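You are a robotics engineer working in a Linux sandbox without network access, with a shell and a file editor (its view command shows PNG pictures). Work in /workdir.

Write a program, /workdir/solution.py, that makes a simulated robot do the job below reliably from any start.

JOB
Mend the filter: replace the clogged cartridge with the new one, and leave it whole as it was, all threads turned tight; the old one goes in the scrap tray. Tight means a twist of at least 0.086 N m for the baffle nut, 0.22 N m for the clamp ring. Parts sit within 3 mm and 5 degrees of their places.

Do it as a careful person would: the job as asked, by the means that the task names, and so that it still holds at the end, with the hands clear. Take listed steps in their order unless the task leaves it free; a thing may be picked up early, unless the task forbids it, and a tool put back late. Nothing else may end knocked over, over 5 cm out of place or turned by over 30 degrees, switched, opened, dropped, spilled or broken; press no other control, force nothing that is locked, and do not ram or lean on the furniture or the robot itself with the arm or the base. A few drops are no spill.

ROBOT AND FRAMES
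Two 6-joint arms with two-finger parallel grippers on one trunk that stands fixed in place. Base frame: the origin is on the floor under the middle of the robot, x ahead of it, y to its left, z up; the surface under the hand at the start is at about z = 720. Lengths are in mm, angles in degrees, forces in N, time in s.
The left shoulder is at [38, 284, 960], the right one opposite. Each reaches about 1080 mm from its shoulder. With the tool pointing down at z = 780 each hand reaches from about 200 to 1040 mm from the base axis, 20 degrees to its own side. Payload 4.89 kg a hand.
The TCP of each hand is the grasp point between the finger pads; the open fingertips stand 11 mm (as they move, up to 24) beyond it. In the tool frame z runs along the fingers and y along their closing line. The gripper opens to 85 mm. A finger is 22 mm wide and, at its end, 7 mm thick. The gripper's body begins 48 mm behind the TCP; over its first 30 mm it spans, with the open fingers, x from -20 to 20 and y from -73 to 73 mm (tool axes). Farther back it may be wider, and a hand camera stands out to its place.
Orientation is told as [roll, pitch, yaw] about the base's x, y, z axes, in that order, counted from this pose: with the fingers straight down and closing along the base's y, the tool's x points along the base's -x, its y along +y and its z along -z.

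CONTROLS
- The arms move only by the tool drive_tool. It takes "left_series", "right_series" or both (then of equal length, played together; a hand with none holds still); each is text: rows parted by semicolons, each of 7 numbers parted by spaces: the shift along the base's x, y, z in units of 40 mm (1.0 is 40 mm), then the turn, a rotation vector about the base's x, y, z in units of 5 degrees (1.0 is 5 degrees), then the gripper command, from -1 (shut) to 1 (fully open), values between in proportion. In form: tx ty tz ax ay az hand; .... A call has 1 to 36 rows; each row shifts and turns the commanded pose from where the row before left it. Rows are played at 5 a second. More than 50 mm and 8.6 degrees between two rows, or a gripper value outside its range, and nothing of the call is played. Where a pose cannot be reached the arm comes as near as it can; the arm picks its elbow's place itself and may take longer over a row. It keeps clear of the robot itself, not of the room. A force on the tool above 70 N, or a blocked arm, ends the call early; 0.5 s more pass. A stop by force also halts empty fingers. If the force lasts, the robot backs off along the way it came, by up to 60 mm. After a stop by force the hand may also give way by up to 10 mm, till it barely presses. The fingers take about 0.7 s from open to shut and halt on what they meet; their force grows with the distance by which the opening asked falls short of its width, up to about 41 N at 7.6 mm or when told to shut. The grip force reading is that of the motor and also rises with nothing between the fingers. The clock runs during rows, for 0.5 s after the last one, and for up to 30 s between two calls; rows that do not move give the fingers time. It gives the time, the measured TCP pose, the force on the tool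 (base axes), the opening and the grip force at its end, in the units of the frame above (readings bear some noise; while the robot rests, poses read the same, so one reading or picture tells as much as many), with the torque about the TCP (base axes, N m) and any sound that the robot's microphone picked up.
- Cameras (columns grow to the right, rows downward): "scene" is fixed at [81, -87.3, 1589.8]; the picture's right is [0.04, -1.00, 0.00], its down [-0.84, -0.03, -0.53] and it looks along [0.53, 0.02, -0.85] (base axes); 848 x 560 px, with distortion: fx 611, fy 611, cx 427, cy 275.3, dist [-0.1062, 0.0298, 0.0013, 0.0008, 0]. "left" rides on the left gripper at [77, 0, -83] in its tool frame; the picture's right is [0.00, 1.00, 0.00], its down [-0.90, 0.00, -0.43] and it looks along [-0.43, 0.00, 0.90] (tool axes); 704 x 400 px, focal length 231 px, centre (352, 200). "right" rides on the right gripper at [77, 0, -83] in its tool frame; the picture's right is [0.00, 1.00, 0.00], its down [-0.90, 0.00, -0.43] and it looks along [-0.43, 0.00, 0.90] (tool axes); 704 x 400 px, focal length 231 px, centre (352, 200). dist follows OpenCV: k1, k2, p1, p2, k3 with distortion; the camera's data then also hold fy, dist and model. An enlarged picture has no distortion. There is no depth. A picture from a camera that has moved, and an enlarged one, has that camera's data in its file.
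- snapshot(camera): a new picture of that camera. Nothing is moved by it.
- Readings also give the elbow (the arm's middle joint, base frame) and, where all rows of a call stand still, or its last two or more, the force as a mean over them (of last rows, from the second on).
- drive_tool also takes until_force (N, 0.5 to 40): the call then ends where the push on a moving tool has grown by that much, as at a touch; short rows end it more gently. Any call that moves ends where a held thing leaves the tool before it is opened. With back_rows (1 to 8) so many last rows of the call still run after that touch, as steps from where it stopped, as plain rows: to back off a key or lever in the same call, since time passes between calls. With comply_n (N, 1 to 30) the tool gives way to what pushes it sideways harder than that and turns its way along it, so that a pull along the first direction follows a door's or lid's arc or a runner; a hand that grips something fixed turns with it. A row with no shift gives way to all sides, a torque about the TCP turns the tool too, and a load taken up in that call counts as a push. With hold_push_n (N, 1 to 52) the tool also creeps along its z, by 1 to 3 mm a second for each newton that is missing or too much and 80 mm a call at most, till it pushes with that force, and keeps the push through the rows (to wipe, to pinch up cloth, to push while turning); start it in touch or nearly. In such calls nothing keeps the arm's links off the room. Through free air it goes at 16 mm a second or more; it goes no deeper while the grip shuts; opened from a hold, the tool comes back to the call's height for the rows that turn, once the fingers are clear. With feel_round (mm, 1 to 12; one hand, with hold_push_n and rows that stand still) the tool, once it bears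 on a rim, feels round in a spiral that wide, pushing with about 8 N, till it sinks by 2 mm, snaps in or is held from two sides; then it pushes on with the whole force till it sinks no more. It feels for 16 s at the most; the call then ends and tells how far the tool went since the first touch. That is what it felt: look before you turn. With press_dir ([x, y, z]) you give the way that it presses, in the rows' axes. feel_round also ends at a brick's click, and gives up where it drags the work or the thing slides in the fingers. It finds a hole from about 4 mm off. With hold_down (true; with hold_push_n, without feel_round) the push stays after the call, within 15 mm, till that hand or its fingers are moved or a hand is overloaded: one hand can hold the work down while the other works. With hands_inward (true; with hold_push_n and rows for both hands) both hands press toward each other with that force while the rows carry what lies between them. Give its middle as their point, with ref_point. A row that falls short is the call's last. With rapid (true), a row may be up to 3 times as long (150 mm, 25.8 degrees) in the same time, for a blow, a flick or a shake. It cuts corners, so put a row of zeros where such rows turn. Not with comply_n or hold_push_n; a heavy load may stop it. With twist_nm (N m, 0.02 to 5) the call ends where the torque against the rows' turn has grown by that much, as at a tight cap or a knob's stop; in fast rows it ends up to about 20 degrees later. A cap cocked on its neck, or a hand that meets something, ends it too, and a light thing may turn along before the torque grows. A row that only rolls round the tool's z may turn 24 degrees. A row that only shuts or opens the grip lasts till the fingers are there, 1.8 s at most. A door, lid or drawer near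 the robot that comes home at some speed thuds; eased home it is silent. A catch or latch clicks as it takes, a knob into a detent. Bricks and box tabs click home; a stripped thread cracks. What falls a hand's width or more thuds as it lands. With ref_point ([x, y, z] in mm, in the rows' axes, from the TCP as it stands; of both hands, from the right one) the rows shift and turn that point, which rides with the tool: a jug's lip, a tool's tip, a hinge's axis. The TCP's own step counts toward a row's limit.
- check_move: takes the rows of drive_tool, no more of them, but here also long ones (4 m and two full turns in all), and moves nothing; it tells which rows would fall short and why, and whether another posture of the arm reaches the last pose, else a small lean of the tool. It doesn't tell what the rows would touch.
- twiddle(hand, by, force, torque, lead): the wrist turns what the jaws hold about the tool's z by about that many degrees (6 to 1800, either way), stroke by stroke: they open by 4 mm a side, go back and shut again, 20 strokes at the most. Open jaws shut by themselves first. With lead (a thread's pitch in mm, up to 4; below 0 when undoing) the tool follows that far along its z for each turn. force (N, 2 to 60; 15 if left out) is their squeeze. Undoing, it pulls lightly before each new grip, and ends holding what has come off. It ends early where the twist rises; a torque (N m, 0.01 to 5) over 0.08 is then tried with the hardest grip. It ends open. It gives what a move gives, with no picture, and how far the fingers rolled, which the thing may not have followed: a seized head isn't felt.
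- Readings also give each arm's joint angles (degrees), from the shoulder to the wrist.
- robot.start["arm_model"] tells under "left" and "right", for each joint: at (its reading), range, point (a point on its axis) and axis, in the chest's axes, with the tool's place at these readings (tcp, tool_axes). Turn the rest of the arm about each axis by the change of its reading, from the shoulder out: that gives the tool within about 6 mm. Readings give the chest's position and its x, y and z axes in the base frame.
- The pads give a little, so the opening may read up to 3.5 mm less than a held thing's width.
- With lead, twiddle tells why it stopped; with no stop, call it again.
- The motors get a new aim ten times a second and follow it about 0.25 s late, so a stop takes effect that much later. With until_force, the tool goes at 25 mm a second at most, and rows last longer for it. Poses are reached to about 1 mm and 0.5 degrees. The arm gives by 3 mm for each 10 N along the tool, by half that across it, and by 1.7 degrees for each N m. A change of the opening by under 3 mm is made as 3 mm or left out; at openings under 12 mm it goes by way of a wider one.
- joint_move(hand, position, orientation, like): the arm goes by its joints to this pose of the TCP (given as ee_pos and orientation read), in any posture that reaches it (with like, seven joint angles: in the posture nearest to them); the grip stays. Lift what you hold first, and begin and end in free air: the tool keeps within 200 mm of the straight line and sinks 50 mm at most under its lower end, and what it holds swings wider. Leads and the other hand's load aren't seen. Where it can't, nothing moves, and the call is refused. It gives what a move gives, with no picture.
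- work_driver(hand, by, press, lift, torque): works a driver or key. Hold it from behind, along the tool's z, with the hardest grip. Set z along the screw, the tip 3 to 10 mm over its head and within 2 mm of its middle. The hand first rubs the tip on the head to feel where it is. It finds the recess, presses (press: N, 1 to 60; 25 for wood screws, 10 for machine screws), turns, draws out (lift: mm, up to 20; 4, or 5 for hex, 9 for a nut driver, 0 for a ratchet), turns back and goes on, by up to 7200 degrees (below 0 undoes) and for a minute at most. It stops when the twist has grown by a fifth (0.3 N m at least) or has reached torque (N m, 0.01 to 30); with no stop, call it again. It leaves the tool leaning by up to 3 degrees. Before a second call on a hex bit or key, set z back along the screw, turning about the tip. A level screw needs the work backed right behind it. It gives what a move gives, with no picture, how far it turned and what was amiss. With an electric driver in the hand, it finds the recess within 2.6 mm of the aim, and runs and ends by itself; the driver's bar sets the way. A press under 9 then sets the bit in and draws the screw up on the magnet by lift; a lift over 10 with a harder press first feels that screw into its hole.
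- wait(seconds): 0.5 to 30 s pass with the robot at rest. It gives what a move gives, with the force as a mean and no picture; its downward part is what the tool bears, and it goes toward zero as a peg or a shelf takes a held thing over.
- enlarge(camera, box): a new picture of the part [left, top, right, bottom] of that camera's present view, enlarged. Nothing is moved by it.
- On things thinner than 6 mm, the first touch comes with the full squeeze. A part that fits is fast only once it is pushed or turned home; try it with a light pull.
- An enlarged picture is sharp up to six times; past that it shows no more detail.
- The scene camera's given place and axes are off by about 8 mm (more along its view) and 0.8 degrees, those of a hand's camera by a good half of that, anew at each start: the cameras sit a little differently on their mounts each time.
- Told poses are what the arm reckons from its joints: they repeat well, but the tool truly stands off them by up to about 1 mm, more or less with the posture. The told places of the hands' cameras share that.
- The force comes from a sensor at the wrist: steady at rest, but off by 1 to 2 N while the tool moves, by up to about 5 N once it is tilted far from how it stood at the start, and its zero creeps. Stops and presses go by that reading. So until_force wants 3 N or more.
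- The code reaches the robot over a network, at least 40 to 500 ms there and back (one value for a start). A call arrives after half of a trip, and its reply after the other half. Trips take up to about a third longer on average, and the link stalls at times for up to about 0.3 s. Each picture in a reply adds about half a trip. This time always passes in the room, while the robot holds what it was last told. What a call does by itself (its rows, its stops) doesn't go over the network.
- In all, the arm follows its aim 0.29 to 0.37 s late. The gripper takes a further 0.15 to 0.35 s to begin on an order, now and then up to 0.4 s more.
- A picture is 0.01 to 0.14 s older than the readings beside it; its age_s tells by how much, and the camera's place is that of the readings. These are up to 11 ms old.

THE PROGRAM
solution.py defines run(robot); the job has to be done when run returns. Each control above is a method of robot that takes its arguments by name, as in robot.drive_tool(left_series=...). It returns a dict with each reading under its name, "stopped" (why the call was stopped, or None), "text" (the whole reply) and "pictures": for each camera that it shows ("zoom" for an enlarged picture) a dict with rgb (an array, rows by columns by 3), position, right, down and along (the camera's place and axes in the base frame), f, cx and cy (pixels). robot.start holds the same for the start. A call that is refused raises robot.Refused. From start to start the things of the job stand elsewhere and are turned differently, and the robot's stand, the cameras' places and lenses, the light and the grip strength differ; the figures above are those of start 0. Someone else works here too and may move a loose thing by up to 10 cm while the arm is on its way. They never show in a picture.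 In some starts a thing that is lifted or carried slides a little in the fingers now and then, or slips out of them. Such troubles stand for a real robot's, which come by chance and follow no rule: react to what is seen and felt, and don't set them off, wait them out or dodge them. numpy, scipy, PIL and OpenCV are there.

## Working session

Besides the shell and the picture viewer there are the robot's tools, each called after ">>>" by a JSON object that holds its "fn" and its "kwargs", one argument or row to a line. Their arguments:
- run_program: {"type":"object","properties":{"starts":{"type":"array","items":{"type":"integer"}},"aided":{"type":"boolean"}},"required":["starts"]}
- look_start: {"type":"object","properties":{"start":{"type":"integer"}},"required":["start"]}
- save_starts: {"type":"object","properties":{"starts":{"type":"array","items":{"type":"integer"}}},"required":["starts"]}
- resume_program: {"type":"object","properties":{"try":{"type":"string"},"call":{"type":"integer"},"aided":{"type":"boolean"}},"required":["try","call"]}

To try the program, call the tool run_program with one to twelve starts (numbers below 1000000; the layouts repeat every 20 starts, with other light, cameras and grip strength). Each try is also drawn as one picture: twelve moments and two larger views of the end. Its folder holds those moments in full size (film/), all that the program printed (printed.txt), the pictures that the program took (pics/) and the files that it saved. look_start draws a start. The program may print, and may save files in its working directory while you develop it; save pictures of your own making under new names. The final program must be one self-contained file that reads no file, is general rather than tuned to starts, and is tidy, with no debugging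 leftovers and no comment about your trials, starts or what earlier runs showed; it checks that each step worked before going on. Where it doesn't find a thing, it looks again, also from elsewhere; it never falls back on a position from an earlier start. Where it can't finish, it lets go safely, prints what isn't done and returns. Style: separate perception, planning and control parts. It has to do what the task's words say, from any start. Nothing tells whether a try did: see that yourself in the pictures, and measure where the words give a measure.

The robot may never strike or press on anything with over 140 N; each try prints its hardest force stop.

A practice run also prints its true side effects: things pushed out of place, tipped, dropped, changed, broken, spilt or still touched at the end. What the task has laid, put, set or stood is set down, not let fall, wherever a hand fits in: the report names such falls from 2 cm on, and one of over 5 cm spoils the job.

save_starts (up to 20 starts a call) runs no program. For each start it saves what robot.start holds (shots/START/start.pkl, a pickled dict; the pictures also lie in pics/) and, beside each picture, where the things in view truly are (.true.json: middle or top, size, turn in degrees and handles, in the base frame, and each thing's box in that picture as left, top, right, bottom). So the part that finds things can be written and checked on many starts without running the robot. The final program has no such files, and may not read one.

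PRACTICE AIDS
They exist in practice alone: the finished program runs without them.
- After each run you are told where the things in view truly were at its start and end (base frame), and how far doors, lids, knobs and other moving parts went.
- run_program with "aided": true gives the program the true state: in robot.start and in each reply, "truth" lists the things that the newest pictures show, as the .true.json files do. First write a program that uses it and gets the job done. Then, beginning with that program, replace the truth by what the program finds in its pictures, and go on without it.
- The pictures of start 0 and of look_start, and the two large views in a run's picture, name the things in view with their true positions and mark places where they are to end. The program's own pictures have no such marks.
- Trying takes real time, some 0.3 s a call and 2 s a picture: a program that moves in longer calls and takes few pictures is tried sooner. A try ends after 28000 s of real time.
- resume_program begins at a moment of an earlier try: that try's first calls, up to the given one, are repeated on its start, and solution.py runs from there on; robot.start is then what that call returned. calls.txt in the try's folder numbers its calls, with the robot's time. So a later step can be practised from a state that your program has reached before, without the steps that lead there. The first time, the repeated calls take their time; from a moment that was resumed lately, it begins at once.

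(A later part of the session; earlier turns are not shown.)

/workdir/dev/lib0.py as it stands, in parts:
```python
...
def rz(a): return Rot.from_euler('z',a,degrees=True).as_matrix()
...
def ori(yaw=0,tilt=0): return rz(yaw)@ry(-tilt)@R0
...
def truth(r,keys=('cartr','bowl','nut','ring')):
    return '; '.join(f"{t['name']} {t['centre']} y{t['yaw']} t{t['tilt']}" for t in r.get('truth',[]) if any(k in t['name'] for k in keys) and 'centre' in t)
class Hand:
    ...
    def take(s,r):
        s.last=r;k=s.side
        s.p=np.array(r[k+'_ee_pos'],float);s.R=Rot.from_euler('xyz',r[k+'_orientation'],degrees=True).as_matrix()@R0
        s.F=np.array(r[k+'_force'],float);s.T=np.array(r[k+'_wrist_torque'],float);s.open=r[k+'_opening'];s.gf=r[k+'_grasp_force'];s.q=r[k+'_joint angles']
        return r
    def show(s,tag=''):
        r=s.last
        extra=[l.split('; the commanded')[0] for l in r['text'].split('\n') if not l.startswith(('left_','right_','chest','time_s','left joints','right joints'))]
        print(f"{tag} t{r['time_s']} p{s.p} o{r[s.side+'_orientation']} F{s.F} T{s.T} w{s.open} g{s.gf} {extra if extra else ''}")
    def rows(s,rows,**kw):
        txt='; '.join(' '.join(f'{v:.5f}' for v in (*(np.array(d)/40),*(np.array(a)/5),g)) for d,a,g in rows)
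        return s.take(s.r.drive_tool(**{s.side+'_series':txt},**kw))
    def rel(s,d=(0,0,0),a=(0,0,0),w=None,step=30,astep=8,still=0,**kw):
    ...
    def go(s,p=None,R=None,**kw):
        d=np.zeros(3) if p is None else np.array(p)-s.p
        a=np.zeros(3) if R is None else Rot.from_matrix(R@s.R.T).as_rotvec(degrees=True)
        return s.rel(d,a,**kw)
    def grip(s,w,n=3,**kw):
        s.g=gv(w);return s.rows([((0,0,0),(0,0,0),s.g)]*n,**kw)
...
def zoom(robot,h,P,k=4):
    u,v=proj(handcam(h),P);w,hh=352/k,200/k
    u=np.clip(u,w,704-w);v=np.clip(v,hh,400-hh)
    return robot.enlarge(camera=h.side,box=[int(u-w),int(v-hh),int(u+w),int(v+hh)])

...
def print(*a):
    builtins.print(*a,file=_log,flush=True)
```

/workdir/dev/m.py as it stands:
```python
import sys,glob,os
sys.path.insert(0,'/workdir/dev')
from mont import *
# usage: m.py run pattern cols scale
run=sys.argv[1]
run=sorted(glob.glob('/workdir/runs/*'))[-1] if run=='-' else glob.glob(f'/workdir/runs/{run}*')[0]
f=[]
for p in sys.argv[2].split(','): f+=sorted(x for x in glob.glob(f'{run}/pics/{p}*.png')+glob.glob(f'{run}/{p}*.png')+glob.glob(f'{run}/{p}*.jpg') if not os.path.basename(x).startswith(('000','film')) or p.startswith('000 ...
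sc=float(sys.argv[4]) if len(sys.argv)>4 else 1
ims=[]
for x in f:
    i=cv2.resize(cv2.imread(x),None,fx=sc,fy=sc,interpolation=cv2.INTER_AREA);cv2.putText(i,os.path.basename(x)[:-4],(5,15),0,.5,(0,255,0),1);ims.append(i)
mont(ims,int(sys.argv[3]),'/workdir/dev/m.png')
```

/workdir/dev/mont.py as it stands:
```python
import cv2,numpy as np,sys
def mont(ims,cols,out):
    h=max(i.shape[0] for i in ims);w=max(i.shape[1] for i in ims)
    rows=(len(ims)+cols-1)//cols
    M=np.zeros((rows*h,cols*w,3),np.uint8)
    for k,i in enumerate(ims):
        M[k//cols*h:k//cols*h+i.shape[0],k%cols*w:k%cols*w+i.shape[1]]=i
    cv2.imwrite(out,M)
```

```bash
cd /workdir; d=$(ls -d runs/* | tail -1); ls $d; cat $d/log.txt; python3 dev/m.py - 0 2
```

```text
calls.txt
film
film.png
log.txt
pics
printed.txt
solution.py
L t3.6 p[ 626.   259.4 1000.6] o[0.0, -65.0, -89.7] F[ 1.6 -0.5 -2. ] T[-0.18  0.16 -0.16] w85.2 g0.2 
above t6.8 p[625.    0.9 900.6] o[-0.1, 0.0, 0.0] F[-0.3 -0.4 -0.1] T[ 0.05 -0.08  0.01] w85.2 g0.1 
L t9.1 p[624.7 230.2 849.4] o[-0.2, -50.2, -90.3] F[ 1.2  0.1 -1. ] T[-0.11  0.18 -0.09] w85.2 g0.0 
 t11.1 p[571.3  -0.5 879.4] o[0.2, -44.9, 0.2] F[-0.6  0.9  0.8] T[-0.05  0.04 -0.14] w85.2 g0.0 
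 t13.2 p[586.3   0.2 816.4] o[0.1, -44.9, -0.2] F[-0.8  0.9  0.7] T[-0.06  0.01 -0.12] w75.1 g0.0 
at ring t16.1 p[621.1   0.7 781.4] o[0.1, -44.9, -0.2] F[-0.7  0.8  0.8] T[-0.06  0.06 -0.13] w75.1 g0.0 
grip t22.1 p[621.2   0.3 781.6] o[-0.1, -45.1, -0.1] F[-0.8  0.9  0.7] T[-0.06 -0.02 -0.12] w58.4 g21.7 
new cartridge [639.0, -129.0, 736.0] y-155.0 t0; filter bowl [625.0, 0.0, 804.0] y-90.0 t0; bowl guard [625.0, 0.0, 802.0] y-90.0 t0; baffle nut [625.0, 0.0, 812.0] y-90.0 t0; clamp ring [625.0, 0.0, 766.0] y-90.0 t0; clogged cartridge [625.0, 0.0, 787.0] y-90.0 t0
grip t23.5 p[621.2   0.3 781.6] o[-0.1, -45.2, -0.1] F[-1.8  0.9  1.5] T[-0.2   0.08 -0.15] w58.4 g21.6 
y10 t24.7 p[621.2  -0.1 781.8] o[-0.2, -45.2, 10.1] F[-1.2 -2.   0.5] T[-0.09  0.07 -0.18] w58.4 g21.8 
bowl guard [625.0, 0.0, 802.0] y-90.0 t0; clamp ring [625.0, 0.0, 766.0] y-80.0 t0 [30.9, 47.7, 0.0, 109.8, 200.7, 104.8, 15.0]
y20 t26.0 p[621.5  -0.8 781.7] o[-0.2, -45.2, 20.0] F[-0.7  1.5  0.2] T[-0.01 -0.07 -0.16] w58.4 g21.9 
bowl guard [625.0, 0.0, 802.0] y-90.0 t0; clamp ring [625.0, 0.0, 766.0] y-70.0 t0 [27.7, 47.3, 0.0, 112.0, 204.2, 95.7, 5.5]
y30 t27.2 p[621.7  -1.3 781.8] o[-0.2, -45.2, 30.0] F[-1.4  2.   0.2] T[-0.01 -0.13 -0.23] w58.4 g21.4 
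bowl guard [625.0, 0.0, 802.0] y-90.0 t0; clamp ring [625.0, 0.0, 766.0] y-60.0 t0 [24.3, 46.9, 0.0, 113.4, 205.3, 86.2, -4.0]
y40 t28.4 p[621.9  -1.8 782.3] o[-0.3, -45.2, 39.9] F[-1.6  2.2 -0.3] T[-0.01 -0.15 -0.2 ] w58.4 g21.8 
bowl guard [625.0, 0.0, 802.0] y-90.0 t0; clamp ring [625.0, 0.0, 766.0] y-50.0 t0 [21.1, 46.5, 0.0, 114.0, 204.2, 77.0, -13.5]
y50 t29.6 p[622.3  -2.1 782.3] o[-0.3, -45.3, 50.0] F[-1.7  1.3  0.2] T[ 0.04 -0.09 -0.2 ] w58.4 g21.8 
bowl guard [625.0, 0.0, 802.0] y-90.0 t0; clamp ring [625.0, 0.0, 766.0] y-40.0 t0 [18.0, 46.0, 0.0, 113.7, 200.5, 68.2, -23.7]
y60 t30.9 p[622.5  -2.4 782. ] o[-0.4, -45.4, 59.9] F[-2.6  2.7  2.1] T[ 0.   -0.04 -0.16] w58.4 g21.3 
bowl guard [625.0, 0.0, 802.0] y-90.0 t0; clamp ring [625.0, 0.0, 766.0] y-30.0 t0 [15.4, 45.6, 0.0, 112.7, 194.4, 60.4, -34.5]
back t38.0 p[622.3   4.2 781.6] o[-0.5, -45.3, -59.7] F[-0.1  0.9  1. ] T[0.02 0.03 0.  ] w72.4 g0.1 
grip t40.0 p[622.4   4.1 781.8] o[-0.5, -45.3, -59.8] F[-0.6  1.   1.4] T[ 0.03  0.02 -0.03] w58.0 g21.8 
turned t44.8 p[622.4  -3.3 782.5] o[-0.8, -45.2, 60.5] F[-4.7  0.6 -0.6] T[-0.03 -0.07 -0.19] w58.0 g21.3 
bowl guard [625.0, 0.0, 802.0] y-90.0 t0; clamp ring [625.0, 0.0, 767.0] y90.0 t0
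back t52.1 p[622.9   4.4 781.9] o[-0.2, -45.4, -60.0] F[0.2 0.8 1.2] T[ 0.02  0.07 -0.03] w72.0 g0.1 
grip t54.0 p[622.6   4.1 782.2] o[-0.3, -45.3, -59.9] F[0.5 0.6 1.3] T[ 0.05  0.12 -0.06] w58.0 g21.7 
turned t58.8 p[622.3  -3.  782.5] o[-0.6, -45.4, 60.2] F[-3.2  0.7  2.4] T[ 0.07 -0.06 -0.15] w58.0 g21.4 
bowl guard [625.0, 0.0, 802.0] y-90.0 t0; clamp ring [625.0, 0.0, 767.0] y-150.0 t0
back t66.3 p[622.8   4.3 782. ] o[-0.4, -45.4, -59.8] F[0.  0.8 1.2] T[ 0.04  0.05 -0.01] w72.4 g0.0 
grip t68.8 p[622.6   4.2 782.1] o[-0.6, -45.4, -59.8] F[-0.9  0.5  2. ] T[0.06 0.02 0.  ] w58.4 g22.0 
turned t73.6 p[622.2  -3.2 782.8] o[-0.6, -45.2, 60.4] F[-3.2  1.4  1.5] T[ 0.   -0.03 -0.13] w58.4 g21.3 
bowl guard [625.0, 0.0, 802.0] y-90.0 t0; clamp ring [625.0, 0.0, 768.0] y-30.0 t0
back t80.7 p[622.9   4.4 781.9] o[-0.3, -45.2, -59.9] F[-0.2  0.5  1.4] T[0.09 0.06 0.01] w72.8 g0.1 
grip t82.5 p[622.6   4.  782.2] o[-0.5, -45.4, -59.8] F[1.  1.4 1.4] T[-0.06  0.27 -0.03] w58.0 g21.8 
turned t87.4 p[622.3  -3.  782.5] o[-0.7, -45.3, 60.1] F[-3.2  0.1  2. ] T[-0.01 -0.26 -0.15] w58.0 g21.3 
bowl guard [625.0, 0.0, 802.0] y-90.0 t0; clamp ring [625.0, 0.0, 768.0] y91.0 t0
back t94.7 p[622.7   3.6 781.9] o[-0.5, -45.4, -59.8] F[0.  1.  1.5] T[ 0.06  0.08 -0.02] w72.0 g0.1 
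grip t97.2 p[622.9   3.8 782.2] o[-0.4, -45.4, -59.8] F[0.  0.7 1.4] T[0.09 0.03 0.01] w58.0 g21.5 
turned t102.0 p[622.4  -3.  783.2] o[-0.4, -45.6, 60.1] F[-1.5  2.2  4.4] T[ 0.01 -0.02 -0.19] w58.0 g21.7 
bowl guard [625.0, 0.0, 802.0] y-90.0 t0; clamp ring [625.0, 0.0, 769.0] y-150.0 t0
back t109.4 p[623.2   4.3 782. ] o[0.0, -45.3, -60.2] F[0.2 1.3 1.4] T[ 0.    0.08 -0.07] w72.4 g0.0 
grip t111.2 p[622.7   3.9 782.1] o[-0.2, -45.4, -60.1] F[0.  0.8 1.6] T[ 0.05  0.06 -0.05] w58.4 g21.7 
turned t116.1 p[622.2  -3.3 783. ] o[-0.2, -45.6, 59.9] F[-1.7  0.8  2.2] T[ 0.04  0.02 -0.18] w58.4 g21.3 
bowl guard [625.0, 0.0, 802.0] y-90.0 t0; clamp ring [625.0, 0.0, 769.0] y-29.0 t0
back t123.0 p[622.8   3.8 781.6] o[-0.4, -45.4, -59.7] F[0.  1.1 1.3] T[ 0.01  0.07 -0.04] w72.8 g0.0 
grip t125.0 p[622.8   3.7 781.9] o[-0.5, -45.5, -59.7] F[-1.6  0.7  3.2] T[ 0.01  0.19 -0.02] w57.6 g21.5 
turned t129.8 p[622.4  -2.8 783.1] o[-0.6, -45.3, 60.1] F[-2.7  0.7  2.6] T[ 0.03 -0.05 -0.14] w57.6 g22.0 
bowl guard [625.0, 0.0, 802.0] y-90.0 t0; clamp ring [625.0, 0.0, 770.0] y91.0 t0
back t136.5 p[622.6   3.6 782.1] o[-0.1, -45.5, -60.1] F[0.  1.1 1.3] T[ 0.02  0.09 -0.03] w72.0 g0.0 
grip t138.5 p[622.8   3.7 782.2] o[-0.2, -45.5, -60.1] F[-0.2  0.7  4.3] T[ 0.01  0.13 -0.02] w58.0 g22.1 
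turned t143.3 p[622.4  -2.9 783.4] o[-0.2, -45.5, 60.2] F[-1.2  2.1  4.4] T[ 0.01 -0.02 -0.2 ] w58.0 g21.6 
bowl guard [625.0, 0.0, 802.0] y-90.0 t0; clamp ring [625.0, 0.0, 770.0] y-149.0 t0
```

View /workdir/dev/m.png

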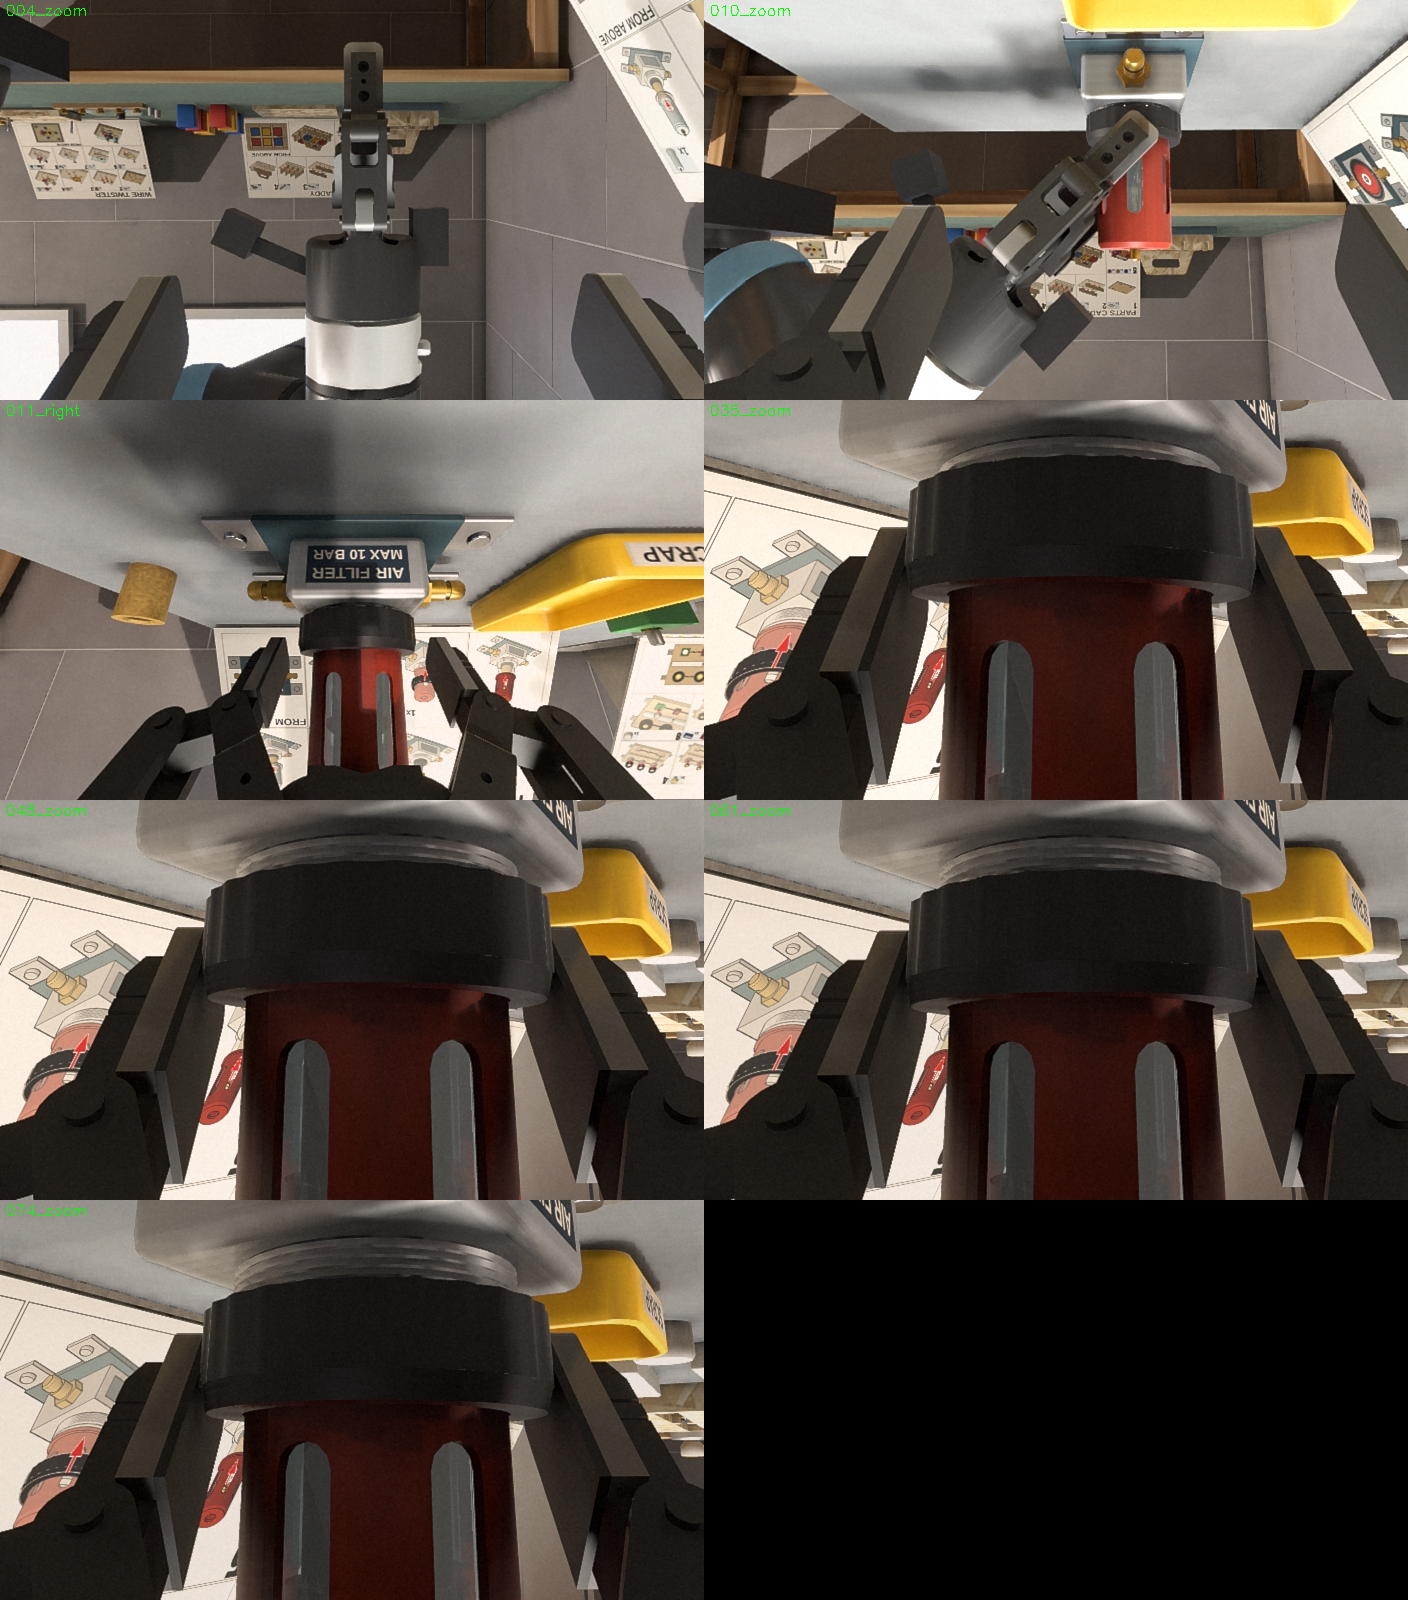

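```bash
cd /workdir; cat > dev/e.py <<'E'
def run(robot):
    H=Hand(robot,'right',-1);L=Hand(robot,'left')
    c=np.array([625,0,0.])
    def pose(yaw,back=0,z=781): 
        R=ori(yaw,45); return c+[0,0,z]+rz(yaw)@[-4,0,0]-back*R[:,2],R
    def arc(y0,y1,lead=0,**kw):
        n=int(np.ceil(abs(y1-y0)/8));ys=np.linspace(y0,y1,n+1)
        return H.rows([(pose(b)[0]-pose(a)[0]+[0,0,lead*(b-a)/360],(0,0,b-a),H.g) for a,b in zip(ys,ys[1:])],**kw)
    T=lambda:print('    ',truth(H.last,['ring','bowl']))
    H.rel([0,0,3],step=1,still=3);H.show('pull');T()
    H.rel(still=3);H.show('still');H.rel(still=3);H.show('still');H.take(robot.wait(seconds=1));H.show('wait')
    H.rel([0,0,-3],step=1,still=3);H.show('unpull');T()
    for k in range(5):
        H.grip(72);arc(60,-60);H.go(*pose(-60,0,783));H.show('back');H.grip(0);H.show('grip');arc(-60,60,1.5);H.show('turned');T()
        H.rel([0,0,3],step=1,still=3);H.show('pull');T()
        f=H.F[2]
        if f>-2: break
        H.rel([0,0,-3],step=1,still=3);H.show('unpull');T()
    zoom(robot,H,c+[0,0,775],3)
    H.rel([0,0,10],step=2,still=3);H.show('up');T()
    zoom(robot,H,c+[0,0,775],3)
E
cat dev/lib0.py dev/e.py > solution.py; tail -3 runs/004*/calls.txt
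```

```text
52 138.5 s drive_tool
53 143.3 s drive_tool
54 143.5 s enlarge
```

>>> {"fn": "resume_program", "kwargs": {
  "try": "004_start10",
  "call": 53,
  "aided": true
}}

```text
start 10: the program ran to its end; ended at 171 s after 14 calls; force stops 0; side effects: af ring is still touched; picture: runs/005_start10/film.png
truly, at the start (base frame, mm): new cartridge middle [639.0, -129.0, 736.0], turned -155.0 degrees; filter bowl middle [625.0, 0.0, 804.0], turned -90.0 degrees; bowl guard middle [625.0, 0.0, 802.0], turned -90.0 degrees; baffle nut middle [625.0, 0.0, 812.0], turned -90.0 degrees; clamp ring middle [625.0, 0.0, 766.0], turned -90.0 degrees; clogged cartridge middle [625.0, 0.0, 787.0], turned -90.0 degrees; scrap tray top [655.0, 145.0, 724.0], turned -90.0 degrees; dimmer knob middle [605.0, 252.0, 728.0], turned -90.0 degrees; panel switch middle [513.0, 315.0, 733.0], turned -95.0 degrees; dimmer module middle [695.0, 248.0, 740.0], turned -84.0 degrees; opal cover middle [582.0, 375.0, 727.0], turned -87.0 degrees; scrap tray middle [655.0, 145.0, 732.0], turned -90.0 degrees; opal cover middle [640.0, 375.0, 727.0], turned -92.0 degrees; driver box middle [515.0, 410.0, 735.0], turned -86.0 degrees; light bar middle [698.0, 375.0, 731.0], turned -92.0 degrees; light bar middle [750.0, 375.0, 731.0], turned -88.0 degrees
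truly, at the end (base frame, mm): new cartridge middle [639.0, -129.0, 736.0], turned -155.0 degrees; filter bowl middle [625.0, 0.0, 804.0], turned -90.0 degrees; bowl guard middle [625.0, 0.0, 802.0], turned -91.0 degrees; baffle nut middle [625.0, 0.0, 812.0], turned -90.0 degrees; clamp ring middle [626.0, 0.0, 783.0], turned -26.0 degrees; clogged cartridge middle [625.0, 0.0, 787.0], turned -90.0 degrees; scrap tray top [655.0, 145.0, 724.0], turned -90.0 degrees; scrap tray middle [655.0, 145.0, 732.0], turned -90.0 degrees; air filter leaflet middle [876.0, 41.0, 853.0], turned -89.0 degrees; dimmer knob middle [605.0, 252.0, 728.0], turned -90.0 degrees; dimmer module middle [695.0, 248.0, 740.0], turned -84.0 degrees; panel switch middle [513.0, 315.0, 733.0], turned -95.0 degrees; opal cover middle [582.0, 375.0, 727.0], turned -87.0 degrees; opal cover middle [640.0, 375.0, 727.0], turned -92.0 degrees; driver box middle [515.0, 410.0, 735.0], turned -86.0 degrees; light bar middle [698.0, 375.0, 731.0], turned -92.0 degrees
```

```bash
cd /workdir; d=$(ls -d runs/* | tail -1); echo $d; cat $d/log.txt; tail -2 $d/calls.txt; ls $d/pics; python3 dev/m.py - '[0-9]' 2
```

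```text
runs/005_start10
pull t145.4 p[622.5  -2.9 783.5] o[-0.2, -45.4, 60.2] F[-3.7  0.8 -2. ] T[ 0.04 -0.12 -0.19] w58.0 g21.1 
     filter bowl [625.0, 0.0, 804.0] y-90.0 t0; bowl guard [625.0, 0.0, 802.0] y-90.0 t0; clamp ring [625.0, 0.0, 770.0] y-149.0 t0
still t147.0 p[622.5  -2.9 783.5] o[-0.3, -45.4, 60.2] F[-3.6  1.  -2.4] T[ 0.02 -0.14 -0.19] w58.0 g21.9 
still t148.7 p[622.5  -2.9 783.5] o[-0.3, -45.4, 60.3] F[-3.6  1.2 -2.3] T[-0.01 -0.15 -0.19] w58.0 g21.2 
wait t150.4 p[622.5  -2.9 783.5] o[-0.2, -45.4, 60.2] F[-3.9  0.7 -2.7] T[-0.03 -0.07 -0.18] w58.0 g21.8 
unpull t152.5 p[622.5  -2.9 783.4] o[-0.2, -45.5, 60.3] F[-4.6  1.   4.2] T[-0.05 -0.05 -0.19] w58.0 g21.7 
     filter bowl [625.0, 0.0, 804.0] y-90.0 t0; bowl guard [625.0, 0.0, 802.0] y-90.0 t0; clamp ring [625.0, 0.0, 770.0] y-149.0 t0
back t159.7 p[623.2   3.4 782.1] o[-0.2, -44.9, -60.1] F[-0.3  0.9  1.2] T[0.03 0.03 0.  ] w72.4 g0.1 
grip t161.7 p[622.9   3.3 782.2] o[-0.3, -44.9, -59.9] F[-0.1  0.9  1.3] T[ 0.02  0.07 -0.02] w58.4 g21.7 
turned t165.5 p[622.7  -3.  782.8] o[-0.3, -44.9, 60.2] F[-1.1  4.5  0.7] T[ 0.06 -0.07 -0.16] w58.4 g21.3 
     filter bowl [625.0, 0.0, 804.0] y-90.0 t0; bowl guard [625.0, 0.0, 802.0] y-90.0 t0; clamp ring [625.0, 0.0, 770.0] y-29.0 t0
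pull t167.6 p[622.9  -4.  785. ] o[0.0, -44.7, 59.8] F[-1.6  0.9 -1.4] T[ 0.07 -0.16 -0.23] w58.4 g21.4 
     filter bowl [625.0, 0.0, 804.0] y-90.0 t0; bowl guard [625.0, 0.0, 802.0] y-91.0 t0; clamp ring [625.0, 0.0, 772.0] y-26.0 t1
up t170.3 p[622.8  -3.7 795.4] o[0.0, -44.6, 59.8] F[-0.8  0.4 -1.1] T[ 0.05 -0.1  -0.19] w58.4 g21.6 
     filter bowl [625.0, 0.0, 804.0] y-90.0 t0; bowl guard [625.0, 0.0, 802.0] y-91.0 t0; clamp ring [626.0, 0.0, 783.0] y-26.0 t1
66 170.3 s drive_tool
67 170.4 s enlarge
088_zoom.json
088_zoom.png
091_zoom.json
091_zoom.png
```

```bash
cd /workdir; cat > dev/e.py <<'E'
def run(robot):
    H=Hand(robot,'right',-1);L=Hand(robot,'left')
    c=np.array([625,0,0.])
    def pose(yaw,back=0,z=781): 
        R=ori(yaw,45); return c+[0,0,z]+rz(yaw)@[-4,0,0]-back*R[:,2],R
    def arc(y0,y1,lead=0,**kw):
        n=int(np.ceil(abs(y1-y0)/8));ys=np.linspace(y0,y1,n+1)
        return H.rows([(pose(b)[0]-pose(a)[0]+[0,0,lead*(b-a)/360],(0,0,b-a),H.g) for a,b in zip(ys,ys[1:])],**kw)
    T=lambda *k:print('    ',truth(H.last,k))
    H.grip(72);arc(60,-60);H.go(*pose(-60,0,783));H.grip(0);arc(-60,60,1.5);H.show('turned');T('ring')
    H.grip(80);T('ring');H.go(*pose(60,50));H.go(c+[-20,-30,890],ori(0));H.go(c+[0,0,880]);H.show()
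    zoom(robot,H,c+[0,0,820],3)
    def carry(name,z,lift,xy,dz):
        H.go(c+[0,0,z],ori(0));H.show(name);H.grip(0);H.show('grip');T(name)
        zoom(robot,H,H.p-[0,0,10],2)
        H.rel([0,0,lift],step=10,until_force=10);H.show('lift');T('bowl','ring',name)
        zoom(robot,H,H.p-[0,0,10],2)
        H.go([*xy,H.p[2]]);H.go([*xy,z-dz+15]);H.rel([0,0,-20],step=2,until_force=3);H.show('down');T('bowl','ring',name)
        H.grip(70);T('bowl','ring',name);H.rel([0,0,60]);zoom(robot,H,[*xy,z-dz-10],3)
        H.go([*xy,880]);H.go(c+[0,0,880]);zoom(robot,H,c+[0,0,800],3)
    carry('guard',822,97,(500,60),47)
    carry('filter bowl',820,66,(500,-60),44)
    H.go(c+[0,0,832],ori(0),w=40);H.show('nut');H.grip(0);H.show('grip');zoom(robot,H,c+[0,0,810],3)
    for k in range(6):
        H.take(robot.twiddle(hand='right',by=-720,lead=-1,force=30));H.show('tw');T('nut','clog')
        if H.open<25: break
    H.g=-1
    H.rel([0,0,20],step=2,until_force=8);H.show('lift');T('nut','clog');zoom(robot,H,c+[0,0,810],3)
E
cat dev/lib0.py dev/e.py > solution.py
```

```text
(no output)
```

>>> {"fn": "resume_program", "kwargs": {
  "try": "004_start10",
  "call": 53,
  "aided": true
}}

```text
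start 10: the program ran to its end; ended at 391 s after 46 calls; force stops 0; side effects: af baffle is still touched; picture: runs/006_start10/film.png
truly, at the start (base frame, mm): new cartridge middle [639.0, -129.0, 736.0], turned -155.0 degrees; filter bowl middle [625.0, 0.0, 804.0], turned -90.0 degrees; bowl guard middle [625.0, 0.0, 802.0], turned -90.0 degrees; baffle nut middle [625.0, 0.0, 812.0], turned -90.0 degrees; clamp ring middle [625.0, 0.0, 766.0], turned -90.0 degrees; clogged cartridge middle [625.0, 0.0, 787.0], turned -90.0 degrees; scrap tray top [655.0, 145.0, 724.0], turned -90.0 degrees; dimmer knob middle [605.0, 252.0, 728.0], turned -90.0 degrees; panel switch middle [513.0, 315.0, 733.0], turned -95.0 degrees; dimmer module middle [695.0, 248.0, 740.0], turned -84.0 degrees; opal cover middle [582.0, 375.0, 727.0], turned -87.0 degrees; scrap tray middle [655.0, 145.0, 732.0], turned -90.0 degrees; opal cover middle [640.0, 375.0, 727.0], turned -92.0 degrees; driver box middle [515.0, 410.0, 735.0], turned -86.0 degrees; light bar middle [698.0, 375.0, 731.0], turned -92.0 degrees; light bar middle [750.0, 375.0, 731.0], turned -88.0 degrees
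truly, at the end (base frame, mm): new cartridge middle [639.0, -129.0, 736.0], turned -155.0 degrees; filter bowl middle [501.0, -60.0, 760.0], turned -84.0 degrees; bowl guard middle [500.0, 60.0, 755.0], turned -90.0 degrees; baffle nut middle [625.0, 0.0, 843.0], turned -90.0 degrees; clamp ring middle [500.0, 60.0, 728.0], turned -28.0 degrees; clogged cartridge middle [625.0, 0.0, 787.0], turned -90.0 degrees; scrap tray top [655.0, 145.0, 724.0], turned -90.0 degrees; scrap tray middle [655.0, 145.0, 732.0], turned -90.0 degrees; air filter leaflet middle [876.0, 41.0, 853.0], turned -89.0 degrees; dimmer knob middle [605.0, 252.0, 728.0], turned -90.0 degrees; dimmer module middle [695.0, 248.0, 740.0], turned -84.0 degrees; panel switch middle [513.0, 315.0, 733.0], turned -95.0 degrees; opal cover middle [582.0, 375.0, 727.0], turned -87.0 degrees; opal cover middle [640.0, 375.0, 727.0], turned -92.0 degrees; driver box middle [515.0, 410.0, 735.0], turned -86.0 degrees; light bar middle [698.0, 375.0, 731.0], turned -92.0 degrees
```

```bash
cd /workdir; d=$(ls -d runs/* | tail -1); echo $d; cat $d/log.txt; tail -2 $d/calls.txt; python3 dev/m.py - '[0-9]' 3 .8
```

```text
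runs/006_start10
turned t156.5 p[622.7  -3.2 783.3] o[-0.2, -45.1, 60.1] F[-1.1  0.9  2.4] T[ 0.   -0.03 -0.14] w58.4 g21.5 
     clamp ring [625.0, 0.0, 770.0] y-28.0 t0
     clamp ring [625.0, 0.0, 770.0] y-28.0 t0
 t163.6 p[625.4   0.4 880. ] o[-0.1, 0.0, 0.1] F[-0.1 -0.1 -0.3] T[ 0.01 -0.04  0.  ] w80.9 g0.2 
guard t165.2 p[625.5   0.3 821.9] o[0.0, 0.0, 0.1] F[ 0.  -0.5  0. ] T[0.07 0.   0.02] w80.9 g0.1 
grip t167.2 p[625.5   0.3 822. ] o[0.0, -0.1, 0.1] F[ 0.  -0.6  0.1] T[ 0.06 -0.01  0.  ] w43.9 g21.2 
     bowl guard [625.0, 0.0, 802.0] y-90.0 t0
lift t172.2 p[624.9   0.2 918.7] o[0.0, 0.0, 0.1] F[ 0.1  0.1 -1.4] T[-0.01  0.01 -0.01] w43.9 g21.4 
     filter bowl [625.0, 0.0, 901.0] y-90.0 t0; bowl guard [625.0, 0.0, 899.0] y-90.0 t0; clamp ring [625.0, 0.0, 862.0] y-28.0 t0
down t178.7 p[500.   59.9 775.1] o[0.0, -0.1, 0.1] F[-0.4 -0.4  0.5] T[ 0.07 -0.06  0.01] w43.9 g21.5 ['stopped in row 10 (right hand): the force on the tool changed by as much as was asked']
     filter bowl [625.0, 0.0, 804.0] y-84.0 t0; bowl guard [500.0, 60.0, 756.0] y-90.0 t0; clamp ring [500.0, 60.0, 728.0] y-28.0 t0
     filter bowl [625.0, 0.0, 804.0] y-84.0 t0; bowl guard [500.0, 60.0, 755.0] y-90.0 t0; clamp ring [500.0, 60.0, 728.0] y-28.0 t0
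filter bowl t186.8 p[624.6   0.4 820.4] o[0.0, 0.0, 0.1] F[-0.2 -0.1  0. ] T[ 0.01 -0.04  0.02] w69.9 g0.1 
grip t188.8 p[624.6   0.3 819.9] o[0.0, 0.0, 0.1] F[-0.1 -0.5  0.1] T[ 0.07 -0.02  0.  ] w38.4 g21.7 
     filter bowl [625.0, 0.0, 805.0] y-84.0 t0
lift t192.6 p[624.4   0.3 886.1] o[0.0, 0.0, 0.1] F[-0.3 -0.6 -0.9] T[ 0.08 -0.06 -0.01] w38.4 g21.8 
     filter bowl [625.0, 0.0, 871.0] y-84.0 t0; bowl guard [500.0, 60.0, 755.0] y-90.0 t0; clamp ring [500.0, 60.0, 728.0] y-28.0 t0
down t199.1 p[500.1 -60.3 775.8] o[0.0, 0.0, 0.1] F[ 0.3  0.  -0.1] T[0.01 0.   0.02] w38.4 g21.9 ['stopped in row 10 (right hand): the force on the tool changed by as much as was asked']
     filter bowl [501.0, -60.0, 761.0] y-84.0 t0; bowl guard [500.0, 60.0, 755.0] y-90.0 t0; clamp ring [500.0, 60.0, 728.0] y-28.0 t0
     filter bowl [501.0, -60.0, 760.0] y-84.0 t0; bowl guard [500.0, 60.0, 755.0] y-90.0 t0; clamp ring [500.0, 60.0, 728.0] y-28.0 t0
nut t207.1 p[625.2  -0.1 832. ] o[0.0, 0.0, 0.1] F[ 0.1 -0.4 -0.2] T[0.05 0.   0.03] w40.8 g0.1 
grip t209.1 p[625.1   0.3 832. ] o[0.0, 0.0, -0.4] F[-0.2  1.9 -0.1] T[ 0.11 -0.04  0.02] w22.0 g21.4 
tw t263.4 p[624.6   0.3 834.8] o[-0.4, -0.4, 179.6] F[ 0.  -0.4 -0.5] T[ 0.05 -0.01  0.01] w34.1 g0.1 ['fingers rolled: -720.0', 'strokes: 5']
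     baffle nut [625.0, 0.0, 814.0] y-90.0 t0; clogged cartridge [625.0, 0.0, 787.0] y-90.0 t0
tw t326.9 p[624.7   0.6 837.5] o[0.3, -0.4, 179.7] F[-0.4 -0.5 -0.6] T[ 0.06 -0.05 -0.01] w34.1 g0.1 ['fingers rolled: -720.0', 'strokes: 5']
     baffle nut [625.0, 0.0, 816.0] y-90.0 t0; clogged cartridge [625.0, 0.0, 787.0] y-90.0 t0
tw t387.9 p[624.7   0.8 845.3] o[0.8, 0.3, 179.5] F[-0.2 -0.1 -0.3] T[ 0.01 -0.02 -0.02] w22.0 g21.6 ['fingers rolled: -720.0', 'strokes: 5', 'stopped: it has come off its thread and is still held']
     baffle nut [625.0, 0.0, 823.0] y-90.0 t0; clogged cartridge [625.0, 0.0, 787.0] y-90.0 t0
lift t390.7 p[624.8   0.6 865.4] o[0.8, 0.3, 179.5] F[-0.2 -0.1 -0.7] T[ 0.01 -0.06 -0.01] w22.0 g21.7 
     baffle nut [625.0, 0.0, 843.0] y-90.0 t0; clogged cartridge [625.0, 0.0, 787.0] y-90.0 t0
98 390.7 s drive_tool
99 390.9 s enlarge
```

View /workdir/dev/m.png

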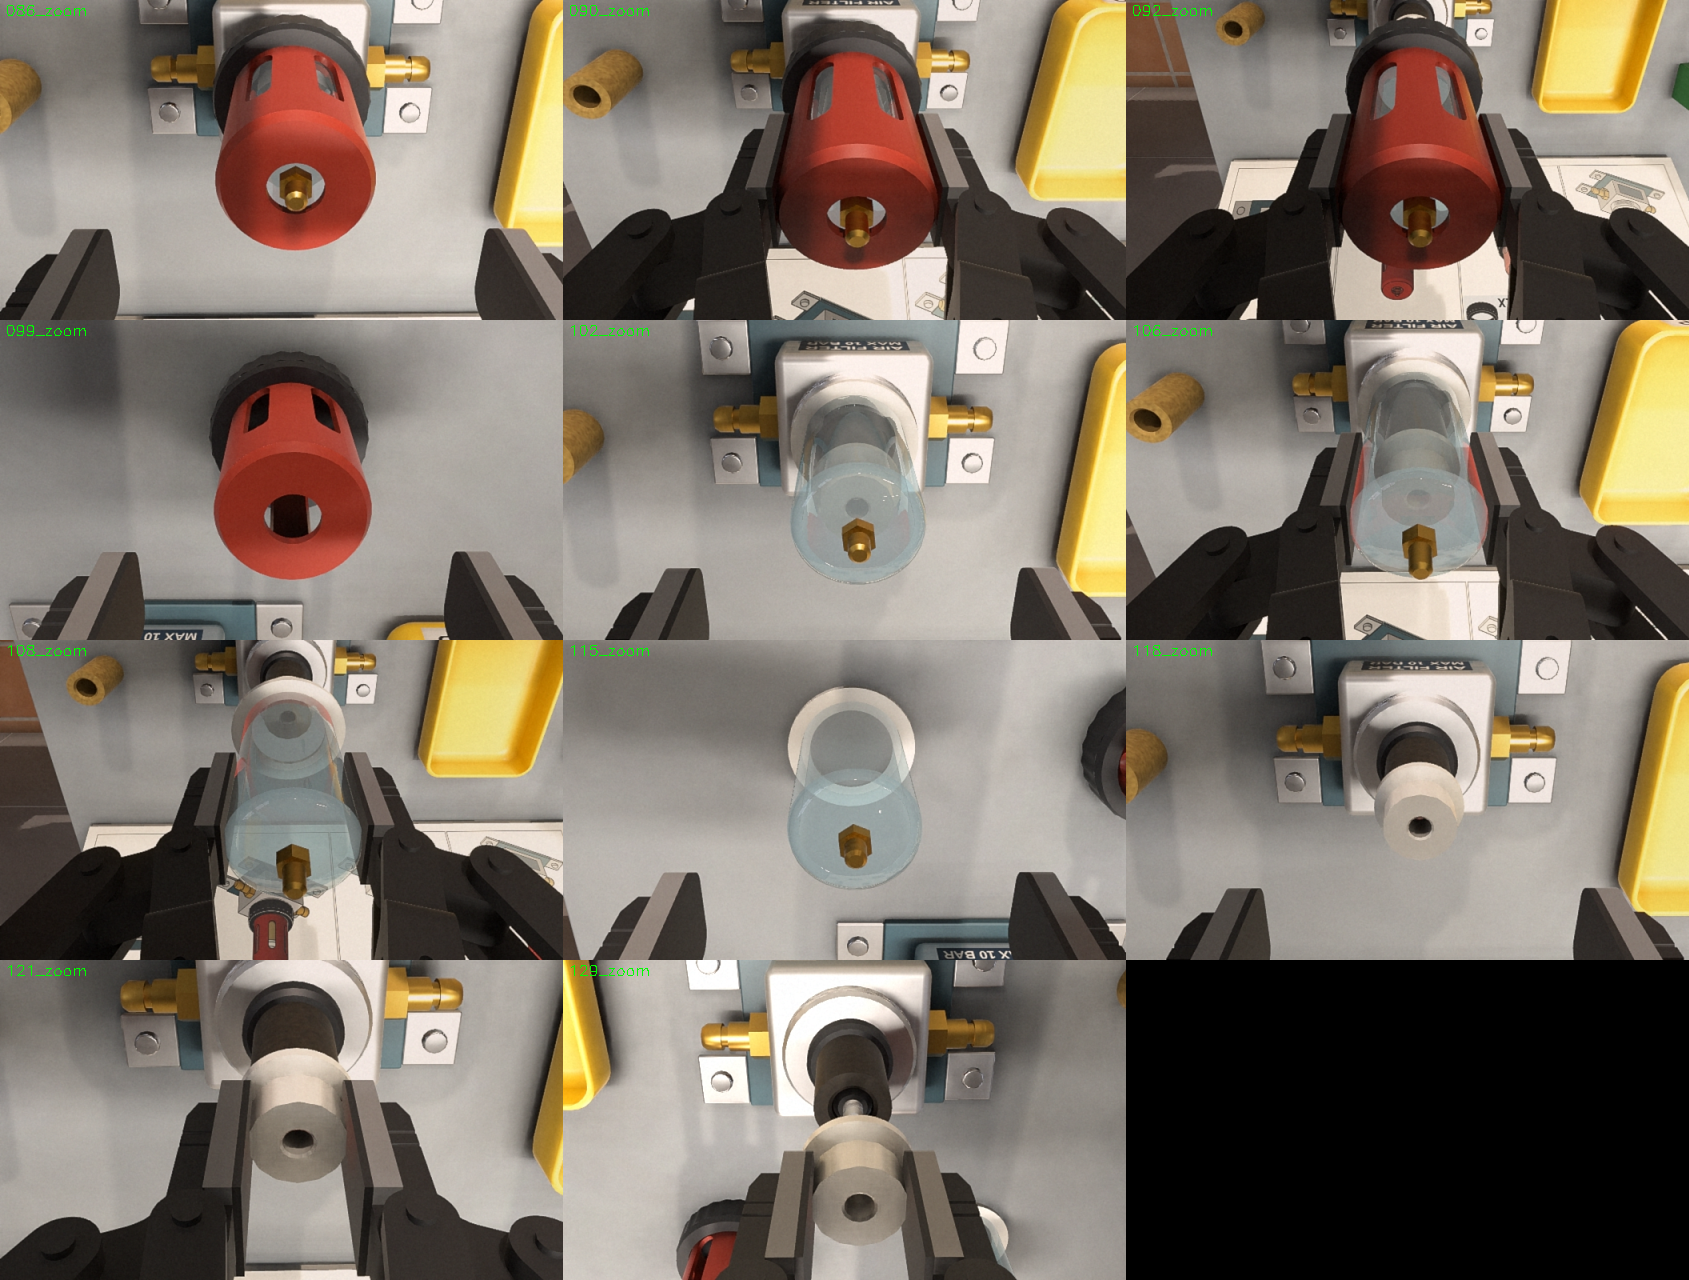

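```bash
cd /workdir; cat > dev/e.py <<'E'
def run(robot):
    H=Hand(robot,'right',-1);L=Hand(robot,'left')
    c=np.array([625,0,0.])
    def pose(yaw,back=0,z=781): 
        R=ori(yaw,45); return c+[0,0,z]+rz(yaw)@[-4,0,0]-back*R[:,2],R
    def arc(y0,y1,lead=0,**kw):
        n=int(np.ceil(abs(y1-y0)/8));ys=np.linspace(y0,y1,n+1)
        return H.rows([(pose(b)[0]-pose(a)[0]+[0,0,lead*(b-a)/360],(0,0,b-a),H.g) for a,b in zip(ys,ys[1:])],**kw)
    T=lambda *k:print('    ',truth(H.last,k))
    H.grip(72);arc(60,-60);H.go(*pose(-60,0,783));H.grip(0);arc(-60,60,1.5);H.show('turned');T('ring')
    H.grip(80);T('ring');H.go(*pose(60,50));H.go(c+[-20,-30,890],ori(0));H.go(c+[0,0,880]);H.show()
    for w in (0,41,0):
        H.go(c+[0,0,822],ori(0));H.grip(w);H.show('grip');T('bowl','ring')
        for dz in (3,5,7):
            H.rel([0,0,dz],step=3);H.show('lift');T('bowl','ring')
        for k in range(3):
            H.take(robot.wait(seconds=1));H.show('wait');T('bowl')
        H.rel([0,0,-16],step=2,until_force=3);H.show('down');T('bowl','ring')
        H.grip(60)
E
cat dev/lib0.py dev/e.py > solution.py
```

```text
(no output)
```

>>> {"fn": "resume_program", "kwargs": {
  "try": "004_start10",
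  "call": 53,
  "aided": true
}}

```text
start 10: the program ran to its end; ended at 213 s after 39 calls; force stops 0; side effects: none; picture: runs/007_start10/film.png
truly, at the start (base frame, mm): new cartridge middle [639.0, -129.0, 736.0], turned -155.0 degrees; filter bowl middle [625.0, 0.0, 804.0], turned -90.0 degrees; bowl guard middle [625.0, 0.0, 802.0], turned -90.0 degrees; baffle nut middle [625.0, 0.0, 812.0], turned -90.0 degrees; clamp ring middle [625.0, 0.0, 766.0], turned -90.0 degrees; clogged cartridge middle [625.0, 0.0, 787.0], turned -90.0 degrees; scrap tray top [655.0, 145.0, 724.0], turned -90.0 degrees; dimmer knob middle [605.0, 252.0, 728.0], turned -90.0 degrees; panel switch middle [513.0, 315.0, 733.0], turned -95.0 degrees; dimmer module middle [695.0, 248.0, 740.0], turned -84.0 degrees; opal cover middle [582.0, 375.0, 727.0], turned -87.0 degrees; scrap tray middle [655.0, 145.0, 732.0], turned -90.0 degrees; opal cover middle [640.0, 375.0, 727.0], turned -92.0 degrees; driver box middle [515.0, 410.0, 735.0], turned -86.0 degrees; light bar middle [698.0, 375.0, 731.0], turned -92.0 degrees; light bar middle [750.0, 375.0, 731.0], turned -88.0 degrees
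truly, at the end (base frame, mm): new cartridge middle [639.0, -129.0, 736.0], turned -155.0 degrees; filter bowl middle [625.0, 0.0, 804.0], turned -88.0 degrees; bowl guard middle [625.0, 0.0, 802.0], turned -90.0 degrees; clamp ring middle [625.0, 0.0, 770.0], turned -27.0 degrees; clogged cartridge middle [625.0, 0.0, 787.0], turned -90.0 degrees; scrap tray top [655.0, 145.0, 724.0], turned -90.0 degrees; scrap tray middle [655.0, 145.0, 732.0], turned -90.0 degrees; air filter leaflet middle [876.0, 41.0, 853.0], turned -89.0 degrees; dimmer knob middle [605.0, 252.0, 728.0], turned -90.0 degrees; dimmer module middle [695.0, 248.0, 740.0], turned -84.0 degrees; panel switch middle [513.0, 315.0, 733.0], turned -95.0 degrees; opal cover middle [582.0, 375.0, 727.0], turned -87.0 degrees; opal cover middle [640.0, 375.0, 727.0], turned -92.0 degrees; driver box middle [515.0, 410.0, 735.0], turned -86.0 degrees; light bar middle [698.0, 375.0, 731.0], turned -92.0 degrees; light bar middle [750.0, 375.0, 731.0], turned -88.0 degrees
```

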